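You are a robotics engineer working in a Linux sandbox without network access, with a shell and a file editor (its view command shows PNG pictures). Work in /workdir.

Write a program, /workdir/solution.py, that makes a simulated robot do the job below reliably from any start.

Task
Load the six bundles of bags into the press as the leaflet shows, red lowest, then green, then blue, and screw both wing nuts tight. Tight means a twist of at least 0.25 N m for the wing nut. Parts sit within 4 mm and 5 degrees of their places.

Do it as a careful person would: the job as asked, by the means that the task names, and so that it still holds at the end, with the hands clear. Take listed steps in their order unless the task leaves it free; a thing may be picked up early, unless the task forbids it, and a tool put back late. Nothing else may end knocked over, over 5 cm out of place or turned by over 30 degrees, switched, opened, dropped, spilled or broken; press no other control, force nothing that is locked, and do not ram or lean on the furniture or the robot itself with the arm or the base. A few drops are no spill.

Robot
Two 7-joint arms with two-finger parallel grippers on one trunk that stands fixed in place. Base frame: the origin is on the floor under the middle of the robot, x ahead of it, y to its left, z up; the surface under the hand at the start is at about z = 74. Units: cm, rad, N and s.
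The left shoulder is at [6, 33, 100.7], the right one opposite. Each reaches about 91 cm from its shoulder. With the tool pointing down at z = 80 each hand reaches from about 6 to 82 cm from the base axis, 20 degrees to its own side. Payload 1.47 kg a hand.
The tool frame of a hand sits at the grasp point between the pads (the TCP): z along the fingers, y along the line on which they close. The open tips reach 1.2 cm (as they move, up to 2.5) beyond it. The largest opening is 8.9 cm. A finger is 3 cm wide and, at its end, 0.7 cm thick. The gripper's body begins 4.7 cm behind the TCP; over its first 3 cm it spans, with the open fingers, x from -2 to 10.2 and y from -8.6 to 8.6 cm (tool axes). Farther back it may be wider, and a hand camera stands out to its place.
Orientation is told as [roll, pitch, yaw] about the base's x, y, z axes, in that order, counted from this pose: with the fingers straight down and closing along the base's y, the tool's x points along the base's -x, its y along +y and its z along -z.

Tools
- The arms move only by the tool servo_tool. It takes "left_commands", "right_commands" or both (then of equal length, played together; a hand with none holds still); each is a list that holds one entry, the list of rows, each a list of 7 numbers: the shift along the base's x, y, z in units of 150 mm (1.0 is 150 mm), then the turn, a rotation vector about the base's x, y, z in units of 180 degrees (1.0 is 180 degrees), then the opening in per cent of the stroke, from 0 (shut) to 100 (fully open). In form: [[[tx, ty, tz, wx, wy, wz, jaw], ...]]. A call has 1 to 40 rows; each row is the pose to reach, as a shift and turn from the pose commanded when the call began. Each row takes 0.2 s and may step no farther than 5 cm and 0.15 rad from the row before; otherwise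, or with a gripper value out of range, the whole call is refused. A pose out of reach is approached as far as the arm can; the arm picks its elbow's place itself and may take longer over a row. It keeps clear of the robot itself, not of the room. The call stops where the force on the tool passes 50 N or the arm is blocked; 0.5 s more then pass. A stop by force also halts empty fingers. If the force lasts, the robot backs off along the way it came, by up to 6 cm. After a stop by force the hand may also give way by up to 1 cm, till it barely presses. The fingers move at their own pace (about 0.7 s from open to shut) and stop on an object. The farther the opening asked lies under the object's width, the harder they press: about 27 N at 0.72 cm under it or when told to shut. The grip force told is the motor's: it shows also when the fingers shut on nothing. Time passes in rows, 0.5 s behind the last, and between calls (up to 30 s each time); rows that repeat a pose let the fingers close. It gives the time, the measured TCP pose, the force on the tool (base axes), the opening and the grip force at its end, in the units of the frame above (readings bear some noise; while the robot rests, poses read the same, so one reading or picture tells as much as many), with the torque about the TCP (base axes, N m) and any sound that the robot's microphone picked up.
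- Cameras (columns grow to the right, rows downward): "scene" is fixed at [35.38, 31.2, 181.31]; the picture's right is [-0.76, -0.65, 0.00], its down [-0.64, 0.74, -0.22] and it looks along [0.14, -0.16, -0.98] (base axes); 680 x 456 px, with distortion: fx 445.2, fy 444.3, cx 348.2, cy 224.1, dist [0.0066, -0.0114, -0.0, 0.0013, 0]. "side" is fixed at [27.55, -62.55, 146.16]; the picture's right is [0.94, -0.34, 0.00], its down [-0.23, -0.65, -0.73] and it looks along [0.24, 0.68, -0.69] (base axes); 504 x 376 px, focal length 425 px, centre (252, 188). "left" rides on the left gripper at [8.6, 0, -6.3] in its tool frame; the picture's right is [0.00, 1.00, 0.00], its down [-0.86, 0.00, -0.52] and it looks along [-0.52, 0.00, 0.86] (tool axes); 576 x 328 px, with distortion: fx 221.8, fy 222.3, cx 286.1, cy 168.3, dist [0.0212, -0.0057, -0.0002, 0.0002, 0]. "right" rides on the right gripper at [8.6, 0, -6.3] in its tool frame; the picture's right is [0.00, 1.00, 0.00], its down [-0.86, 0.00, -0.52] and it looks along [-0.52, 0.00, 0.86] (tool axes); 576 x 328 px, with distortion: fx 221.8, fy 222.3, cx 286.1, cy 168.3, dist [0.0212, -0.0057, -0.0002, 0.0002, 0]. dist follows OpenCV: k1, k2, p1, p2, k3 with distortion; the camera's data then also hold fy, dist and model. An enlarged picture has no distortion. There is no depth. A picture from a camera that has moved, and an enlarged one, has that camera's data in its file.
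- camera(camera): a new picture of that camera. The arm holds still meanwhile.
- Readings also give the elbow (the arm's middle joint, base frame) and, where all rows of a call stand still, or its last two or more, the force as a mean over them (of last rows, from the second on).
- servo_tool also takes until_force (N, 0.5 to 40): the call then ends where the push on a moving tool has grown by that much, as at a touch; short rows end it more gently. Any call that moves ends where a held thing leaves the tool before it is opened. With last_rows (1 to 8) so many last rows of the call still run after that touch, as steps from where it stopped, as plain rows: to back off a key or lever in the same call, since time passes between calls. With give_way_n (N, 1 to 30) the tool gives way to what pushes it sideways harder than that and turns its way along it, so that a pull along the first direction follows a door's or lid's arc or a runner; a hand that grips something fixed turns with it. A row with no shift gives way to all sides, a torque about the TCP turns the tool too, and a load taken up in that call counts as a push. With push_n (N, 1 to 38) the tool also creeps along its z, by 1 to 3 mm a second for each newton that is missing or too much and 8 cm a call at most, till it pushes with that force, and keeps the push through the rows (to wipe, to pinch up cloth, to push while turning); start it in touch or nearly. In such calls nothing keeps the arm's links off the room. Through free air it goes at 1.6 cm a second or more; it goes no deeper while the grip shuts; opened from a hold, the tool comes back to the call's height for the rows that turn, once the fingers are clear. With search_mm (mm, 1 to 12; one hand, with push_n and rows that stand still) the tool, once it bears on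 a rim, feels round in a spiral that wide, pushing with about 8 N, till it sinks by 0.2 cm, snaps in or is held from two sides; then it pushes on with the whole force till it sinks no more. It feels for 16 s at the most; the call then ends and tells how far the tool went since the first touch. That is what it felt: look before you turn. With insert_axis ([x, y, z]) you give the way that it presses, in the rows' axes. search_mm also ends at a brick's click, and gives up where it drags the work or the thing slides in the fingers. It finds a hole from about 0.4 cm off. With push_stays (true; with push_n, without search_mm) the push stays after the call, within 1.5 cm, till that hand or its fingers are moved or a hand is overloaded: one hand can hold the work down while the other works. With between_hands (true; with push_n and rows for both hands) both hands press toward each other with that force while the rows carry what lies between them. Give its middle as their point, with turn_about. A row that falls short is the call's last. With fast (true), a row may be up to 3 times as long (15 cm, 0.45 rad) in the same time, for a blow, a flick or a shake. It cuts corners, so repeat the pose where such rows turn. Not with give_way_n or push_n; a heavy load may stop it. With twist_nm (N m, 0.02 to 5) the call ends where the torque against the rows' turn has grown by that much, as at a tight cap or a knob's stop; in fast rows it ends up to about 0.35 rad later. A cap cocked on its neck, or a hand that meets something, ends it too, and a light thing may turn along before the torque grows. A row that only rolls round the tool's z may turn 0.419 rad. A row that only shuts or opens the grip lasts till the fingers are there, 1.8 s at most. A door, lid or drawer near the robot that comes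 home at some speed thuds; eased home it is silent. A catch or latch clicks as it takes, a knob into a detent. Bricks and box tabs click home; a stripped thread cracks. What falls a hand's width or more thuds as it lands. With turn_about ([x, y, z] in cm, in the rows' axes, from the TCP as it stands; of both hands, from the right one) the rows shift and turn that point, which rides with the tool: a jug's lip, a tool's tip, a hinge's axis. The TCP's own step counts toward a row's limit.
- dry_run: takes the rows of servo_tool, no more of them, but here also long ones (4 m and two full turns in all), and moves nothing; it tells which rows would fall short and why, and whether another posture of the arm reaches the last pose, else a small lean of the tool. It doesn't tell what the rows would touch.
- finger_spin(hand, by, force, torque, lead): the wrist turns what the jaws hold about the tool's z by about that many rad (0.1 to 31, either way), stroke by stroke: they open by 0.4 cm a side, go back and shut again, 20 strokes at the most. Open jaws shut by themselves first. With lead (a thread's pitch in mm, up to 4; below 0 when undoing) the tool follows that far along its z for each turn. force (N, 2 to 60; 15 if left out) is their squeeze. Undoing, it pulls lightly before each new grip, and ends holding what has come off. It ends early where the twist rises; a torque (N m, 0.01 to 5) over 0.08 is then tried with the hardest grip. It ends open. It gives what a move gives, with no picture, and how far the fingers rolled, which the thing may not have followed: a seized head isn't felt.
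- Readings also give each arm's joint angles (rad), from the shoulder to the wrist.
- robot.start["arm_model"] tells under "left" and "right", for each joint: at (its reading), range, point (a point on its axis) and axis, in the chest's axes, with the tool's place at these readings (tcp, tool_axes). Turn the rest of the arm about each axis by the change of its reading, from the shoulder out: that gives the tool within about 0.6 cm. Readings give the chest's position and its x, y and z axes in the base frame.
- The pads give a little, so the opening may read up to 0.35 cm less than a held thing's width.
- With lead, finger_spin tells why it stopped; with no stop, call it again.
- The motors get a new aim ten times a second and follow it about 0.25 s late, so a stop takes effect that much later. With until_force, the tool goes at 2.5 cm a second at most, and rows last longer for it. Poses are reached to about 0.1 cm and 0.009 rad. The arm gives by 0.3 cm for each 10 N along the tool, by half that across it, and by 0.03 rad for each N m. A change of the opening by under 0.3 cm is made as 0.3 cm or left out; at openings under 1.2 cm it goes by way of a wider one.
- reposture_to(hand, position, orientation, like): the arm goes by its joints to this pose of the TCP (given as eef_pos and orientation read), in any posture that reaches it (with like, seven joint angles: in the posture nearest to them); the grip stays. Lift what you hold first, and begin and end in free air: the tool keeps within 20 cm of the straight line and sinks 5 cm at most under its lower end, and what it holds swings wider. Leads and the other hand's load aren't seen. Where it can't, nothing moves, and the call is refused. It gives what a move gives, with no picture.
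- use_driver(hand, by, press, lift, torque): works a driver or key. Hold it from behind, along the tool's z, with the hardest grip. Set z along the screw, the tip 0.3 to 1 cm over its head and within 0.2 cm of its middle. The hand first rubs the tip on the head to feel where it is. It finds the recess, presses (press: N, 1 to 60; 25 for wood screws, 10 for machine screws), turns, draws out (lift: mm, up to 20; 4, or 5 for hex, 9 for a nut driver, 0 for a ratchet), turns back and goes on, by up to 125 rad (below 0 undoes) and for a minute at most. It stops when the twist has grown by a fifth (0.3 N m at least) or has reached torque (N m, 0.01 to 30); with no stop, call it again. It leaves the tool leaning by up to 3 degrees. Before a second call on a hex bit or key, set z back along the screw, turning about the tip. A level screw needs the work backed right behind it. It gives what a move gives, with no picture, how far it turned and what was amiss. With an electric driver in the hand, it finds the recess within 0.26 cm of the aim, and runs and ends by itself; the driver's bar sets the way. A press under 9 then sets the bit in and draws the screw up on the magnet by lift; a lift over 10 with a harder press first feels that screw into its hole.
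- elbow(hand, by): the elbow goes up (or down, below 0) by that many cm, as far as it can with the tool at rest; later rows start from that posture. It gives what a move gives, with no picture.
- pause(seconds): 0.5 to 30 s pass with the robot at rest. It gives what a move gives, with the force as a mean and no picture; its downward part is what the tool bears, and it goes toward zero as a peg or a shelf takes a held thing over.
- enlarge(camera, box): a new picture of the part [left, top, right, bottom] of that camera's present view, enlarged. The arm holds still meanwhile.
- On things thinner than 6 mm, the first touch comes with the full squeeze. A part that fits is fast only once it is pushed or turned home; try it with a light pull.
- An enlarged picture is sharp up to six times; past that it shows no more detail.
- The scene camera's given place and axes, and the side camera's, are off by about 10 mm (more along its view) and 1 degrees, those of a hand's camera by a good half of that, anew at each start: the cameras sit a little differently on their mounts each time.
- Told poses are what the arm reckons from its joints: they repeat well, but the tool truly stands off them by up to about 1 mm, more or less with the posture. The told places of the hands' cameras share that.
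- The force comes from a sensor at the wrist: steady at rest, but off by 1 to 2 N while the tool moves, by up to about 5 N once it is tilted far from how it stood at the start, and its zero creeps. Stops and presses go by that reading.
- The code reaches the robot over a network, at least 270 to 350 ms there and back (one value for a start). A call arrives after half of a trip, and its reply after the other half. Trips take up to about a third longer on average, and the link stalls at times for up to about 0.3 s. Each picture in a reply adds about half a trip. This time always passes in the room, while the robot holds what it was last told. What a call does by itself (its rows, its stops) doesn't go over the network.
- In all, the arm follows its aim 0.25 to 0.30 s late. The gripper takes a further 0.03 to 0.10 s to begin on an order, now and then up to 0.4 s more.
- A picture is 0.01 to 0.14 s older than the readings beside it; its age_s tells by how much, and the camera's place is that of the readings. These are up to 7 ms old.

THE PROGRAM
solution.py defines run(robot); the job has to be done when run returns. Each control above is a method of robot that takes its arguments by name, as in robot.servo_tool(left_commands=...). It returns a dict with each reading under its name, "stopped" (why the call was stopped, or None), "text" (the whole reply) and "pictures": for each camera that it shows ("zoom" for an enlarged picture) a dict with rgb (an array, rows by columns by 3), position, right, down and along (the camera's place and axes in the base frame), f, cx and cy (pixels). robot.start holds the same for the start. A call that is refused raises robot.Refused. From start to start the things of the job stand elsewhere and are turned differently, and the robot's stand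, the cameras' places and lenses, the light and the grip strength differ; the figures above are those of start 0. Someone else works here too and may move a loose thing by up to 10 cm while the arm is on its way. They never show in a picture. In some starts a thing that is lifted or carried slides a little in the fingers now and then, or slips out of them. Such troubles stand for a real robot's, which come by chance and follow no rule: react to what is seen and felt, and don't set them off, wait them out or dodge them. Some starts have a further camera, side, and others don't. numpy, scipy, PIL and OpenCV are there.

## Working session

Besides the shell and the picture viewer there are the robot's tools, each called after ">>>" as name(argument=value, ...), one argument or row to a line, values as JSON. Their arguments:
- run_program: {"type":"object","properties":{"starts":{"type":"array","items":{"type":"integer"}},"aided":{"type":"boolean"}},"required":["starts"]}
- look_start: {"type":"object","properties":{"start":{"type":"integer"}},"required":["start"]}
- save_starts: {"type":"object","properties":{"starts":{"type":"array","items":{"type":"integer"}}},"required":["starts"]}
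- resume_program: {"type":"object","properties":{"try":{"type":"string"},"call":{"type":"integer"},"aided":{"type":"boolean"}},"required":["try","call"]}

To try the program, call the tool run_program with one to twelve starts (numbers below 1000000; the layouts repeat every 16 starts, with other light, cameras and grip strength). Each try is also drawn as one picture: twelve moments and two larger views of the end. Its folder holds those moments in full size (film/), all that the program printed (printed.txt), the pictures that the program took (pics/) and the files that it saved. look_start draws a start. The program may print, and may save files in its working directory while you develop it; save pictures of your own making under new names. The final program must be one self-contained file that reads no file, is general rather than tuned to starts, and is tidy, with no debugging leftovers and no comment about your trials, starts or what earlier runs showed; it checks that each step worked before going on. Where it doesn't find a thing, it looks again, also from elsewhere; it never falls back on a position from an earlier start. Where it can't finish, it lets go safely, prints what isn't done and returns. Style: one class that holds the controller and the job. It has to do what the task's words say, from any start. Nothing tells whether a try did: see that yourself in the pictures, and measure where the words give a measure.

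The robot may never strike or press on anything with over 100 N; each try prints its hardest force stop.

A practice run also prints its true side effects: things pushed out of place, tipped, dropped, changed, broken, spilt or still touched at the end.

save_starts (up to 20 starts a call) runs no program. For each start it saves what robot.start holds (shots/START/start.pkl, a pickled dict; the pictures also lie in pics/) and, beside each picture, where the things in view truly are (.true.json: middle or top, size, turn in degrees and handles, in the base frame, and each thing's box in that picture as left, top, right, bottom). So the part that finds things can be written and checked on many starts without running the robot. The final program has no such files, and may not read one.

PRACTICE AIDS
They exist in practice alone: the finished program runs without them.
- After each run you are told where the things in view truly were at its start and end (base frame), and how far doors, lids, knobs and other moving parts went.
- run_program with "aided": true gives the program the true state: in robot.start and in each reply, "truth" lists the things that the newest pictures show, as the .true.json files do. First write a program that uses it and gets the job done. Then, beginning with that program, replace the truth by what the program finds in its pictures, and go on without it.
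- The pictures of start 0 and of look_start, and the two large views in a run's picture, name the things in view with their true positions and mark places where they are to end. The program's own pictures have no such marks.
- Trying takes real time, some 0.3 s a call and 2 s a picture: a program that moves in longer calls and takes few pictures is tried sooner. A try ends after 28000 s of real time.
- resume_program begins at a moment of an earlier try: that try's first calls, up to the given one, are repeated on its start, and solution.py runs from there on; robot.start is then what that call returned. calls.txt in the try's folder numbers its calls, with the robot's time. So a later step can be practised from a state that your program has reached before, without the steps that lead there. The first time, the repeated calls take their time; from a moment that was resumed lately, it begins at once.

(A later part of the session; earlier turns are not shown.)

```bash
cd /workdir; cat src/e_base.py
```

```text
# ---------------------------------------------------------------- the controller and the job

TABLE = 74.0
HIGH = 104.0            # the hands travel no lower than this
EASY = 5.0              # a way that costs less is neither cramped nor strained
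SIDES = ("left", "right")
RESTS = {               # how the small parts may rest: height over the table, and whether on their side
    "washer": [(PEG, False), (0, False)], "buffer": [(0, False), (0, True)], "nut": [(0, True), (0, False)]}
SWINGS = {"left": (0, -0.5, -1, 0.5, 1), "right": (0, -0.6, 0.6)}       # rolls of the upper arm to choose from


class Mishap(Exception):
    """A step did not go as it should have."""


class PressLoader:
    def __init__(self, robot):
        self.robot, self.state = robot, robot.start
        self.arms = [Record(side=side, chain=joint_chain(robot.start, side), opening=OPEN, load=None, hold=None,
                            grip=None, bias=None, way=None,
                            mount=inverse(reading(robot.start, side)) @ camera_pose(robot.start["pictures"][side]),
                            gain=colour_gain(robot.start["pictures"][side]["rgb"])) for side in SIDES]
        self.parts, self.stack, self.bed = [], [], None
        self.edges, self.clutter = None, None
        self.random, self.mishaps = np.random.default_rng(0), 0

    # ------------------------------------------------------------ readings and plain moves

    def pose(self, arm):
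        return reading(self.state, arm.side)

    def angles(self, arm):
        return np.array(self.state[f"{arm.side}_joint angles"])

    def other(self, arm):
        return self.arms[arm is self.arms[0]]

    def gap(self, arm):
        return self.state[f"{arm.side}_finger_gap"]

    def call(self, control, **arguments):
        try:
            self.state = control(**arguments)
        except self.robot.Refused as refusal:
            raise Mishap(str(refusal)) from refusal

    def play(self, arm, steps, **options):
        """Run rows of (shift, turn, opening). Tells whether a guard among the options ended them."""
        rows = [[*(np.asarray(shift) / 15), *(np.asarray(twist) / np.pi), np.clip(100 * opening / OPEN, 0, 100)]
                for shift, twist, opening in steps]
        self.call(self.robot.servo_tool, **{f"{arm.side}_commands": [np.array(rows).tolist()]}, **options)
        arm.opening = steps[-1][2]
        if self.state["stopped"] and not options:
            raise Mishap(self.state["stopped"])
        return bool(self.state["stopped"])

    def move(self, arm, goal, pace=3.5, **options):
        start = self.pose(arm)
        shift, twist = (goal - start)[:3, 3], turn_of(goal[:3, :3] @ start[:3, :3].T)
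        count = min(38, int(max(np.linalg.norm(shift) / pace, np.linalg.norm(twist) / 0.12)) + 1)
        shares = np.r_[np.arange(1, count + 1) / count, [] if options else [1, 1]]
        return self.play(arm, [(shift * share, twist * share, arm.opening) for share in shares], **options)

    def lift(self, arm, height, **options):
        return self.move(arm, shifted(self.pose(arm), UP * height), **options)

    def set_opening(self, arm, opening):
        if abs(opening - arm.opening) > 0.01:
            self.play(arm, [(np.zeros(3), np.zeros(3), opening)] * 2)

    def look(self, arm, at=None, zoom=1.0):
        """A view from the arm's camera, enlarged around a point if one is given."""
        hand = self.pose(arm)
        blockers = [(gripper(round(self.gap(arm), 1)).in_view, hand)]
        if at is None:
            return make_view(self.robot.camera(camera=arm.side)["pictures"][arm.side], hand @ arm.mount, arm.gain, blockers)
        whole = self.robot.start["pictures"][arm.side]
        size = np.array(whole["rgb"].shape[1::-1])
        middle = project(Record(pose=hand @ arm.mount, focal=whole["f"], centre=size / 2), at)
        corner = np.clip(middle - size / zoom / 2, 0, size - size / zoom)
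        box = np.r_[corner, corner + size / zoom].astype(int).tolist()
        return make_view(self.robot.enlarge(camera=arm.side, box=box)["pictures"]["zoom"], hand @ arm.mount, arm.gain, blockers)

    # ------------------------------------------------------------ keeping clear

    def things(self, *but):
        """The shapes and poses of the parts whose places are known, except those in a hand or named."""
        but = [*but, *(arm.load for arm in self.arms)]
        return [(KINDS[part.name].shape, part.pose) for part in self.parts if part not in but]

    def room_around(self, points):
        """How far the points are from the walls and from the clutter."""
        room = (self.edges[:3, 3] - points @ self.edges[:3, :3].T).min(-1)
        if self.clutter is None:
            return room
        cubes = np.moveaxis(points - (*ROOM_LOW, TABLE), -1, 0)
        return np.minimum(room, ndimage.map_coordinates(self.clutter, cubes, order=1, mode="nearest"))

    def clearances(self, shape, pose, things):
        """How far a shape stays from the table, from the room, and from each of the things that are near."""
        points, middle = apply(pose, shape.points), apply(pose, shape.middle)
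        found = [points[:, 2].min() - TABLE, self.room_around(points).min()]
        for other, place in things:
            back = inverse(place)
            if distances(other, apply(back, middle[None]))[0] < shape.radius + 2:
                ours, theirs = apply(back, points), apply(inverse(pose) @ place, other.points)
                found.append(min(distances(other, ours[near_box(other, ours, 2.5)]).min(initial=9),
                                 distances(shape, theirs[near_box(shape, theirs, 2.5)]).min(initial=9)))
        return np.array(found)

    def arm_clearance(self, arm, path, things):
        """How far the arm's links stay from the room and the things, at each posture of a path."""
        balls = arm_balls(arm.chain, path)
        room = np.minimum(self.room_around(balls), balls[..., 2] - TABLE)
        for shape, pose in things:
            room = np.minimum(room, distances(shape, apply(inverse(pose), balls.reshape(-1, 3))).reshape(room.shape))
        return (room - BALLS[:, 4]).min(1)

    def hand_risk(self, hand, opening, things):
        """A cost for how near the hand comes to anything at this pose; infinite if too near."""
        shapes = gripper(round(opening, 1))
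        body = self.clearances(shapes.body, hand, things)
        if body.min() < 0.45:
            return np.inf
        fingers = self.clearances(shapes.fingers, hand, things)
        return 2 * np.maximum(0, 0.7 - fingers[1:]).sum() + np.maximum(0, 2 - body).sum() if fingers.min() > 0.04 else np.inf

    # ------------------------------------------------------------ planning ways

    def cheapest(self, options):
        """Of (least cost, function that works out a plan), the plan that is about the cheapest; None if none is good.

        After mishaps the choice is loosened, so that the same one isn't met again and again.
        """
        best, least = None, np.inf
        extras = self.random.random(len(options)) * min(4, max(0, self.mishaps - 1))
        for number in np.argsort(extras + [bound for bound, _ in options]):
            bound, work_out = options[number]
            if not bound + extras[number] + 0.5 < least:
                break
            plan = work_out()
            if plan.cost + extras[number] < least:
                best, least = plan, plan.cost + extras[number]
        return best

    def follow(self, arm, angles, waypoints, counts):
        """The postures that the servo will pass on its way through the poses, for many ways at once."""
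        path, arrived = [angles], np.ones(len(angles), bool)
        for start, end, count in zip(waypoints, waypoints[1:], counts):
            twist = turn_of(end[:, :3, :3] @ start[:, :3, :3].transpose(0, 2, 1))
            for share in np.arange(1, count + 1) / count:
                goals = start + share * (end - start)
                goals[:, :3, :3] = Rotation.from_rotvec(share * twist).as_matrix() @ start[:, :3, :3]
                angles, there = pursue(arm.chain, angles, goals, 3)
                path.append(angles)
                arrived &= there
        path = np.stack(path, 1)
        jerk = np.abs(np.diff(path, axis=1)).max((1, 2))
        cost = strain(arm.chain, path).max(1) + 5 * np.maximum(0, jerk - 0.2)
        return path, np.where(arrived, cost, np.inf)

    def descents(self, arm, goals, rise, asides):
        """For each goal, ways down to it from travelling height: the postures along them and their costs."""
        inward = (arm.chain.points[0] - goals[:, :3, 3]) * (1, 1, 0)
        inward /= np.linalg.norm(inward, axis=1)[:, None]
        hovers = goals.copy()
        hovers[:, 2, 3] += rise
        lookouts = hovers.copy()
        lookouts[:, :3, 3] += asides
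        variants = list(product(SWINGS[arm.side], (0, 4, 9, 14)))
        paths, costs = np.zeros((len(goals), len(variants), 13, 7)), np.full((len(goals), len(variants)), np.inf)
        which, variant = np.nonzero(postures(arm.chain, goals)[1][:, None] & np.ones(len(variants), bool))
        if len(which):
            swings, pulls = np.array(variants)[variant].T
            highs = lookouts[which]
            highs[:, :3, 3] += pulls[:, None] * inward[which]
            highs[:, 2, 3] = np.maximum(highs[:, 2, 3], HIGH)
            angles, reached = postures(arm.chain, highs, swings)
            path, cost = self.follow(arm, angles, [highs, lookouts[which], hovers[which], goals[which]], (5, 2, 5))
            paths[which, variant], costs[which, variant] = path, np.where(reached, cost + 0.04 * pulls, np.inf)
        return paths, costs

    def way_finder(self, arm, goals, rise, opening, things, load=None, asides=0):
        """The least costs that the goals may have, and a function that gives a goal's true cost and clear way."""
        _, first, index = np.unique(goals.reshape(-1, 16).round(2) + 0.0, axis=0, return_index=True, return_inverse=True)
        goals, asides, index = goals[first], (np.zeros((len(goals), 3)) + asides)[first], index.ravel()
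        paths, costs = self.descents(arm, goals, rise, asides)
        berth = self.berth(self.other(arm))

        def risk_along(hands):
            worst = 0
            for hand in hands:
                worst = max(worst, self.hand_risk(hand, opening, things)) if worst < np.inf else worst
            return worst

        @lru_cache(None)
        def clear_way(number, grip):
            best, goal = Record(cost=np.inf), goals[number]
            risk = self.hand_risk(goal, opening, things) if np.linalg.norm((goal[:3, 3] - berth)[:2]) > 25 else np.inf
            if risk < np.inf:
                risk += risk_along(shifted(goal, UP * height) for height in np.linspace(0, rise, int(rise / 2) + 1)[1:])
            for variant in np.argsort(costs[number]):
                cost, path = costs[number, variant] + risk, paths[number, variant]
                if not cost < best.cost:
                    break
                room = self.arm_clearance(arm, path, things).min()
                cost += 0.5 * max(0, 4 - room)
                if room > 1.2 and cost < best.cost:
                    hands = forward(arm.chain, path[:6])[0]
                    cost += risk_along(hands[::-1])
                    if cost < best.cost and (load is None or all(
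                            self.clearances(load, hand @ np.reshape(grip, (4, 4)), things).min() > 0.8 for hand in hands)):
                        best = Record(cost=cost, path=path, high=hands[0], goal=goal, rise=rise, aside=asides[number])
            return best

        def way(number, grip=UPRIGHT):
            return clear_way(index[number], tuple(grip.ravel().round(2)))

        return costs.min(1)[index], way

    def hand_room(self, arm, path):
        """How far the hand and its load stay from everything, the other hand too, at each posture of a path."""
        things, shapes, room = self.things(), gripper(round(self.gap(arm), 1)), []
        other = self.pose(self.other(arm))[:3, 3]
        for hand in forward(arm.chain, path)[0]:
            carried = [(KINDS[arm.load.name].shape, hand @ arm.grip)] if arm.load else []
            room.append(min(np.linalg.norm(hand[:3, 3] - other) - 20, *(self.clearances(shape, pose, things).min()
                            for shape, pose in [(shapes.fingers, hand), (shapes.body, hand), *carried])))
        return np.array(room)

    def travel(self, arm, end):
        """Go by the joints to a posture at travelling height, by way of another if the direct way isn't clear."""
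        start, things = self.angles(arm), self.things()
        middle, random = (start + end) / 2, self.random
        vias = start + random.uniform(0, 1, (400, 1)) * (end - start) + random.normal(0, 0.25, (400, 7)) * (1, 1, 1, 1, 0, 1, 0)
        vias = np.r_[[middle], vias[np.isfinite(strain(arm.chain, vias))]]
        paths = np.concatenate([np.linspace(start, vias, 12, axis=1), np.linspace(vias, end, 12, axis=1)[:, 1:]], 1)
        room = self.arm_clearance(arm, paths.reshape(-1, 7), things).reshape(paths.shape[:2])
        lack = np.maximum(0, np.minimum(2.5, np.linspace(room[0, 0], room[0, -1], 23)) - room)
        sunk = room.min(1) < min(1.2, room[0, 0] - 0.1, room[0, -1] - 0.1)
        costs = np.linalg.norm(np.diff(paths, axis=1)[..., :6], axis=2).sum(1) + lack.max(1) + 10 * sunk
        costs[0] -= 0.7
        needed = min(2, self.hand_room(arm, np.array([start, end])).min() - 0.3)
        for number in np.argsort(costs)[:40]:
            if room[number].min() > min(1.2, room[0, 0] - 0.5) and self.hand_room(arm, paths[number]).min() > needed:
                for station in [vias[number], end] if number else [end]:
                    self.swing_to(arm, station)
                return
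        raise Mishap("there is no clear way")

    def swing_to(self, arm, end):
        """Move the joints evenly, in pieces that are short enough for the hand's way to be nearly straight."""
        path = np.linspace(self.angles(arm), end, 9)
        hands = forward(arm.chain, path)[0]
        points = hands[:, :3, 3]
        if (np.linalg.norm(points - np.linspace(points[0], points[-1], 9), axis=1).max() > 14
                or points[:, 2].min() < points[[0, -1], 2].min() - 3):
            self.swing_to(arm, path[4])
        orientation = Rotation.from_matrix(hands[-1, :3, :3] @ HAND_DOWN).as_euler("xyz")
        try:
            self.call(self.robot.reposture_to, hand=arm.side, position=points[-1].tolist(),
                      orientation=orientation.tolist(), like=end.tolist())
        except Mishap:
            if not arm.load:
                raise
            any(self.move(arm, hand, until_force=8) for hand in forward(arm.chain, np.linspace(self.angles(arm), end, 7)[1:])[0])
        if self.state["stopped"]:
            raise Mishap(self.state["stopped"])

    def travel_to_any(self, arm, goals, costs):
        """Go to the cheapest of these poses that the arm can take up in the clear. Tells whether there was one."""
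        ways, things = [], self.things()
        for swing in SWINGS[arm.side]:
            angles, reached = postures(arm.chain, np.array(goals), swing)
            room = self.arm_clearance(arm, angles, things)
            cost = costs + strain(arm.chain, angles) + 0.5 * np.maximum(0, 4 - room)
            ways += [(cost[n], angles[n], goals[n]) for n in np.flatnonzero(reached & (room > 1.5) & np.isfinite(cost))]
        clear = (angles for _, angles, goal in sorted(ways, key=lambda way: way[0])
                 if self.clearances(gripper(OPEN).body, goal, things).min() > 2.5)
        for angles in islice(clear, 3):
            with suppress(Mishap):
                self.travel(arm, angles)
                return True
        return False

    def berth(self, arm, share=1.0):
        return np.array([30, arm.chain.points[0, 1] * share, 110])

    def park(self, arm):
        if np.linalg.norm((self.pose(arm)[:3, 3] - self.berth(arm))[:2]) > 12:
            shares = np.array([1.15, 1, 0.85, 0.7])
            self.travel_to_any(arm, [frame(self.berth(arm, share), tool_axes(0)) for share in shares], -3 * shares)

    # ------------------------------------------------------------ getting to know the cell

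    def view_of(self, arm, point, distance, variety=0.0):
        """A view from travelling height, as straight down on the point as the arm can give; None if it can't."""
        out = bearing(point - arm.chain.points[0])
        goals, costs = [], []
        for side, lean in product(np.arange(-3, 4) * 30 * DEG, np.array([15, 31, 45, 58]) * DEG):
            axes = tool_axes(out + side, lean)
            sight = axes @ arm.mount[:3, 2]
            goal = frame(point + sight * distance / sight[2] - axes @ arm.mount[:3, 3], axes)
            goals.append(shifted(goal, UP * max(0, HIGH + 1 - goal[2, 3])))
            costs.append(3 * np.arccos(-sight[2]) + 0.3 * abs(side) + variety * self.random.random())
        self.park(self.other(arm))
        self.set_opening(arm, OPEN)
        return self.look(arm) if self.travel_to_any(arm, goals, np.array(costs)) else None

    def calibrate(self, arm, views):
        """Find how the camera sits on the hand from views of the bed, and put the views right."""
        shape = KINDS["bed"].shape
        marks = np.array([(x, y, 2) for x in (-10, 10) for y in (-5, 5)] + [(x, 0, ROD_TOP) for x in (-ROD, ROD)])
        hands = [view.pose @ inverse(arm.mount) for view in views]
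        for doubt in (1.0, 0.4):
            seen, near = [], self.bed.pose[:3, 3]
            for view, hand in zip(views, hands):
                for _, guess in spot([view], "bed", TABLE, near - 4, near + 4)[:1]:
                    found = fit([view], shape, guess, doubt * np.array([0.5, 0.5, 1, DEG, DEG, 2.5 * DEG]), searches=(1, 0.5, 0.2))
                    if found.support > 0.7 and found.points > 600:
                        local = inverse(view.pose) @ found.pose
                        seen.append((hand @ arm.mount, local, (25 / np.linalg.norm(local[:3, 3])) ** 2))
            if len(seen) < 3:
                raise Mishap("the bed can't be measured")

            def changed(x):
                return frame(x[:3], turn(x[3:6])), self.bed.pose @ flat(x[6], x[7], 0, x[8])

            def misses(x):
                change, bed = changed(x)
                pairs = [(camera @ change @ local, weight) for camera, local, weight in seen]
                return np.r_[np.concatenate([weight * (apply(pose, marks * np.sign(pose[:3, 0] @ bed[:3, 0]) ** np.array([1, 1, 0]))
                                                       - apply(bed, marks)).ravel() for pose, weight in pairs]), 0.03 * x[:3], 2 * x[3:6]]

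            change, self.bed.pose = changed(least_squares(misses, np.zeros(9), loss="soft_l1", f_scale=0.1).x)
            arm.mount = arm.mount @ change
            for view, hand in zip(views, hands):
                view.pose = hand @ arm.mount

    def first_look(self, arm):
        """Find the bed and calibrate the arm's camera on it."""
        shoulder, views = arm.chain.points[0], []
        for x, share in ((50, 0.55), (68, 0.1), (68, 0.8)):
            views += filter(None, [self.view_of(arm, np.array([x, shoulder[1] * share, TABLE]), 47)])
            beds = spot(views, "bed", TABLE, (25, -70), (100, 70))
            if self.bed is None and beds and beds[0][0] > 0.55:
                self.bed = Record(name="bed", pose=beds[0][1], seat=UPRIGHT)
                self.parts, self.stack = [self.bed], [self.bed]
            if self.bed:
                break
        else:
            raise Mishap("the press bed is nowhere to be seen")
        out = self.bed.pose[:3, 3] - shoulder
        place = shoulder + heading(bearing(out)) * min(np.hypot(*out[:2]), 61)
        for side in np.array([-140, -50, 50, 140]) * DEG:
            if self.travel_to_any(arm, [frame((*place[:2], HIGH), tool_axes(bearing(out) + side))], np.zeros(1)):
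                views.append(self.look(arm))
        self.calibrate(arm, views)
        return views

    def survey(self):
        """Calibrate both cameras, and learn where the walls, the parts and all other things are."""
        pictures = self.robot.start["pictures"].values()
        self.edges = table_edges([make_view(each, camera_pose(each), colour_gain(each["rgb"])) for each in pictures], TABLE)
        self.edges[:, 3] -= 4
        views = []
        for arm, inner in zip(self.arms, (1, 2)):
            views += self.first_look(arm)
            self.edges[inner] = table_edges(views, TABLE)[inner]
            outer = np.sign(arm.chain.points[0, 1]) * min(self.edges[inner, 3] - 11, 42)
            for x, y in ((74, 0.3 * outer), (79, outer)):
                views += filter(None, [self.view_of(arm, np.array([x, y, TABLE]), 40)])
        self.edges = table_edges(views, TABLE)
        for name in KINDS:
            self.take_stock(name, views)
        views += self.search(self.bed.pose[:3, 3], views)
        self.clutter = clutter_field(views, self.things(), self.edges, TABLE)
        return views

    def resting(self, name, pose, views, blockers):
        """Fit a part that rests near this pose to the better of the two nearest views."""
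        shape = KINDS[name].shape
        middle = apply(pose, shape.middle)
        views = [view for view in views if in_sight(view, apply(pose, shape.points[::5]), view.blockers).mean() > 0.3]
        views.sort(key=lambda view: np.linalg.norm(view.pose[:3, 3] - middle))
        yaw = 0.01 if is_round(name, lies(pose)) else 3 if shape.radius > 4 else 10
        spread = [0.35, 0.35, 0.05, 0.2 * DEG, 0.2 * DEG, yaw * DEG]
        fits = [fit([view], shape, pose, spread, blockers=blockers) for view in views[:2]]
        return max(fits, key=lambda each: each.support * each.points ** 0.3, default=Record(support=0.0, points=0))

    def missing(self, name):
        return KINDS[name].count - sum(part.name == name for part in self.parts)

    def take_stock(self, name, views):
        """Add the missing parts of this kind that the views show."""
        strips = [part for part in self.parts if part.name == "strip"]
        found = []
        for height, lying in RESTS.get(name, [(0, False)]) if self.missing(name) else ():
            for score, guess in spot(views, name, TABLE + height, (18, -75), (100, 70), lying, self.things()):
                if name == "washer" and strips and (height == PEG) != beside(KINDS["strip"].shape, strips[0].pose, guess[:3, 3], 0):
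                    continue
                seen = self.resting(name, guess, views, self.things())
                if score * seen.support ** 2 > 0.4:
                    found.append((score * seen.support ** 2, seen.pose))
        for _, pose in sorted(found, key=lambda each: -each[0]):
            middle = apply(pose, KINDS[name].shape.middle)
            if self.missing(name) and all(np.linalg.norm(middle - apply(part.pose, KINDS[name].shape.middle)) > 2.5
                                          for part in self.parts if part.name == name):
                self.parts.append(Record(name=name, pose=pose, seat=None, moves=0))

    def gone(self, part, view):
        """Whether the view shows bare table where the part was."""
        shape = KINDS[part.name].shape
        points = apply(part.pose, shape.middle + 0.7 * (shape.points - shape.middle))
        return sampled(view.masks["bare"], project(view, points)[None]).mean() > (0.75 if part.name == "nut" else 0.4)

    def search(self, near, earlier=()):
        """Look for the missing parts, first around a point and then from ever farther places. Gives the views."""
        near, views = np.r_[near[:2], TABLE], []
        places = level_grid((38, -48), (80, 45), TABLE, 20).reshape(-1, 3)
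        places = places[np.argsort(np.linalg.norm(places - near, axis=1))]
        for number, point in enumerate([near, near, *places]):
            if not any(self.missing(layer.name) for layer in LAYERS):
                break
            arms = sorted(self.arms, key=lambda arm: np.linalg.norm(arm.chain.points[0] - point))
            view = self.view_of(arms[number == 1], point, 38, variety=min(number, 2))
            if view:
                views.append(view)
                self.parts = [part for part in self.parts if part not in self.loose() or not self.gone(part, view)]
                for name in KINDS:
                    self.take_stock(name, [view])
        return views
```

```bash
cd /workdir; cat src/f_plan.py src/i_job.py
```

```text
    # ------------------------------------------------------------ choosing what to carry, how and where

    def loose(self, name=None):
        return [part for part in self.parts if part.seat is None and part.name != "strip" and name in (None, part.name)]

    def table_places(self, part):
        """A few free places on the table, handy for both arms, where the part may wait."""
        shape, things, places, chosen = KINDS[part.name].shape, self.things(part), [], []
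        rest = ON_ITS_SIDE[part.name] if lies(part.pose) else UPRIGHT
        later = sum(self.things_when_due(part), [])
        handy, along = self.bed.pose[:3, 3] - (14, 0, 0), bearing(self.bed.pose[:3, 0])
        points = level_grid((30, -40), (66, 50), TABLE, 3).reshape(-1, 3)
        for point in points[np.argsort(np.linalg.norm(points - handy, axis=1))]:
            if len(chosen) < 3 and all(np.linalg.norm(point - other) > 11 for other in chosen + [part.pose[:3, 3]]):
                here = []
                for angle in np.arange(8) * np.pi / 4:
                    pose = flat(*point, along + angle) @ rest
                    if pose[0, 2] > -0.3 and self.clearances(shape, pose, things)[1:].min() > 2.2:
                        here.append(Record(pose=pose, seat=None, threaded=False, rise=HOVER,
                                           cost=0.05 * np.linalg.norm(point - handy) + abs(np.sin(angle))))
                if here and self.pick_cost(part.name, here[0].pose, later, EASY) < EASY:
                    chosen.append(point)
                    places += here
        return places

    def asides(self, arm, name, goals):
        """How far beside the rods a plate has to hover so that the camera sees their tips."""
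        across = self.bed.pose[:3, 1] * {"board": 6, "top board": 6, "beam": 4}.get(name, 0)
        away = -goals[:, :3, 0] - 0.3 * heading(bearing(self.bed.pose[:3, 3] - arm.chain.points[0]))
        return np.sign(away @ across)[:, None] * across

    def carrying_options(self, arm, part, places):
        """Every way for this arm to bring the part to one of the places: (least cost, function that works it out)."""
        shape, things = KINDS[part.name].shape, self.things(part)
        if arm.load is part:
            how, grips, bounds = arm.hold, [arm.grip], np.zeros(1)
        else:
            how = HOLDS[KINDS[part.name].colour, lies(part.pose)]
            hands, costs = grasps(part.pose, how, TABLE)
            bounds, pick = self.way_finder(arm, hands, how.rise, how.width + 1.2, things)
            grips, bounds = [inverse(hand) @ part.pose for hand in hands], bounds + costs
        pairs = [(number, place, place.pose @ inverse(grips[number]))
                 for number in np.flatnonzero(np.isfinite(bounds)) for place in places]
        pairs = [pair for pair in pairs if pair[2][2, 2] < 0.1]
        if not pairs:
            return []
        goals = np.array([goal for _, _, goal in pairs])
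        put_bounds, put = self.way_finder(arm, goals, places[0].rise, how.width + 0.6, things, shape,
                                          self.asides(arm, part.name, goals) * places[0].threaded)

        def work_out(pair):
            number, place, _ = pairs[pair]
            plan = Record(arm=arm, part=part, hold=how, grip=grips[number], place=place, cost=place.cost)
            if arm.load is not part:
                plan.pick = pick(number)
                plan.cost += costs[number] + plan.pick.cost
            if plan.cost < np.inf:
                plan.put = put(pair, plan.grip)
                plan.cost += plan.put.cost
            return plan

        return [(bounds[number] + place.cost + put_bounds[pair], partial(work_out, pair))
                for pair, (number, place, _) in enumerate(pairs)]

    def best_plan(self, parts, places):
        """The best way to bring one of the parts to one of the places; None if there is none."""
        options = []
        for part, arm in product(parts, self.arms):
            strays = [(KINDS[other.name].shape, other.pose) for other in self.loose() if other is not part]
            free = [place for place in places if self.clearances(KINDS[part.name].shape, place.pose, strays)[2:].min(initial=9) > 0]
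            if all(each.load is None for each in self.arms) or arm.load is part:
                options += self.carrying_options(arm, part, free)
        return self.cheapest(options)

    def pick_cost(self, name, pose, things, limit=np.inf):
        """How hard it would be to pick a part at this pose from among these things; it stops at an easy way."""
        how, best = HOLDS[KINDS[name].colour, lies(pose)], np.inf
        hands, _ = grasps(pose, how, TABLE)
        for arm in sorted(self.arms, key=lambda arm: np.linalg.norm(arm.chain.points[0] - pose[:3, 3])):
            bounds, way = self.way_finder(arm, hands, how.rise, how.width + 1.2, things)
            for number in np.argsort(bounds):
                if bounds[number] < min(best, limit):
                    best = min(best, way(number).cost)
                if best < EASY:
                    return best
        return best

    def things_when_due(self, part):
        """What will stand about when the part is due: the things beside the press, and the stack so far."""
        names = [layer.name for layer in LAYERS]
        due = len(names) - 1 - names[::-1].index(part.name)
        gone = [other for other in self.loose() if other.name not in names[due:]]
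        stack = [(KINDS[layer.name].shape, self.bed.pose @ seat) for layer in LAYERS[:due] for seat in layer.seats]
        return self.things(part, *gone, *self.stack[1:]), stack

    def slides(self, part):
        """Shifts along the table after which the part can be picked up, or slid on to where it can.

        Each comes with the loose parts that are in its way.
        """
        shape, others = KINDS[part.name].shape, [other for other in self.loose() if other is not part]
        fixed = self.things(part, *others)
        home, found = bearing(self.bed.pose[:3, 3] * (0, 1, 0) - part.pose[:3, 3]), []

        def room(things, legs, first):
            corners = np.cumsum([np.zeros(3), *legs], 0)
            steps = np.concatenate([np.linspace(a, b, int(np.linalg.norm(b - a)) + 1) for a, b in zip(corners, corners[1:])])
            rooms = [self.clearances(shape, shifted(part.pose, step), things)[first:].min(initial=9) for step in steps]
            return min(rooms) - min(0.6, rooms[0] - 0.1), rooms[-1]

        ways = [[length * heading(home + angle * DEG)]
                for length, angle in [(0, 0), *product((2.5, 5, 8, 12, 16), range(-100, 101, 25))]]
        ways += [[aside * heading(angle * DEG), length * heading(np.pi)]
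                 for aside, angle, length in product((4, 8, 12, 16), (-90, -70, 70, 90), (10, 16))]
        for legs in ways:
            reach = min(np.hypot(*(part.pose[:3, 3] + legs[0] - arm.chain.points[0])[:2]) for arm in self.arms)
            if (len(legs) == 1 or reach < 82) and room(fixed, legs, 1)[0] > 0:
                rooms = [room([(KINDS[other.name].shape, other.pose)], legs, 2) for other in others]
                blockers = [other for other, (under_way, at_end) in zip(others, rooms) if under_way < 0 or at_end < 1.2]
                found.append((np.linalg.norm(legs, axis=1).sum() + 10 * len(legs) + 15 * len(blockers), legs, blockers))
        for _, legs, blockers in sorted(found, key=lambda each: each[0]):
            end, things = shifted(part.pose, sum(legs)), self.things(part, *blockers)
            doubts = (0, -12 * DEG, 12 * DEG) if legs[0].any() and not is_round(part.name, lies(end)) else (0,)
            if all(self.pick_cost(part.name, turned(end, UP * doubt, end[:3, 3]), things, EASY) < EASY for doubt in doubts):
                yield legs[0], blockers

    def dragging_plan(self, part, shift):
        """How to slide a part with the fingertips pressed on its top; None if there is no way."""
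        shape, things = KINDS[part.name].shape, self.things(part)
        top = apply(part.pose, UP * 0.6) + UP * 0.95 if lies(part.pose) else apply(part.pose, UP * shape.size[2])
        opening = 2.4 if "bundle" in part.name else 0
        hands = np.array([frame(top - tool_axes(side, lean) @ (-1.5 * np.sign(lean), 0, tip(opening)), tool_axes(side, lean))
                          for side, lean in product(np.arange(16) * np.pi / 8, np.array([-35, -20, 0, 20, 35, 45, 53]) * DEG)])

        def work_out(arm, way, number):
            press = way(number)
            if press.cost == np.inf:
                return press
            end = shifted(press.goal, shift)
            waypoints = [pose[None] for pose in (press.goal, end, shifted(end, UP * HOVER), press.high)]
            (path,), (cost,) = self.follow(arm, press.path[-1:], waypoints, (6, 3, 5))
            cost += press.cost + max(self.hand_risk(hand, opening, things) for hand in forward(arm.chain, path)[0])
            return Record(arm=arm, part=part, press=press, shift=shift, opening=opening,
                          cost=cost if self.arm_clearance(arm, path, things).min() > 1.2 else np.inf)

        options = []
        for arm in self.arms:
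            bounds, way = self.way_finder(arm, hands, HOVER, opening, things)
            options += [(bound, partial(work_out, arm, way, number)) for number, bound in enumerate(bounds)]
        return self.cheapest(options)

    def make_way(self, part, waiting=()):
        """Set the part aside, slide it, or do so with a part that is in its way. Tells whether anything was done."""
        part.moves += 1
        effort = self.pick_cost(part.name, part.pose, self.things(part))
        plan = self.best_plan([part], self.table_places(part)) if effort < np.inf else None
        for shift, blockers in islice(self.slides(part), 0 if plan and effort < EASY else 4):
            if blockers:
                if len(waiting) < 2 and blockers[0] not in waiting and self.make_way(blockers[0], (*waiting, part)):
                    return True
            elif shift.any() and (drag := self.dragging_plan(part, shift)):
                self.drag(drag)
                return True
        if plan:
            self.carry(plan)
        return bool(plan)

    def free_seats(self, layer):
        return [seat for seat in layer.seats if not any(np.allclose(part.seat[:3, 3], seat[:3, 3]) for part in self.stack)]

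    def places_in(self, layer):
        """The free seats of a layer, at every turn that fits. `release` is where the hand lets go, in the bed's frame."""
        turns, threaded, places = 18 if layer.name in LET_GO else 2, "bundle" not in layer.name, []
        for seat, number in product(self.free_seats(layer), range(turns)):
            seat = seat @ flat(0, 0, 0, 2 * np.pi * number / turns)
            release = shifted(seat, UP * (LET_GO.get(layer.name, seat[2, 3]) - seat[2, 3]))
            places.append(Record(pose=self.bed.pose @ release, seat=seat, release=release, threaded=threaded, cost=0.0,
                                 rise=ROD_TOP + 2.5 - release[2, 3] if threaded else HOVER))
        return places

    def clear_around_press(self):
        """Set aside the parts that the growing stack would put out of reach."""
        for part in self.loose():
            for _ in range(3):
                others, stack = self.things_when_due(part)
                if np.linalg.norm((part.pose - self.bed.pose)[:2, 3]) > 28:
                    break
                effort = self.pick_cost(part.name, part.pose, others + stack)
                if effort < EASY or effort <= self.pick_cost(part.name, part.pose, others) + 0.5 or not self.make_way(part):
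                    break

    def bring(self, parts, places):
        """Carry one of the parts to one of the places, or else do something that makes this easier."""
        plan = self.best_plan(parts, places)
        if plan and (plan.cost < 2 * EASY or plan.part.moves > 1):
            return self.carry(plan)
        if not any(self.make_way(part) for part in ([plan.part] if plan else sorted(parts, key=lambda part: part.moves))):
            if not plan:
                raise Mishap(f"there is no way to fetch a {parts[0].name}")
            self.carry(plan)

    # ------------------------------------------------------------ the job

    def advance(self, layer):
        """Take one step toward filling the layer."""
        held = [arm.load for arm in self.arms if arm.load]
        if not held:
            if not self.loose(layer.name):
                raise Mishap(f"a {layer.name} is missing")
            return self.bring(self.loose(layer.name), self.places_in(layer))
        plan = held[0].name == layer.name and self.best_plan(held, self.places_in(layer))
        plan = plan or self.best_plan(held, self.table_places(held[0]))
        if not plan:
            raise Mishap(f"there is no place to put the {held[0].name}")
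        self.deliver(plan)
```

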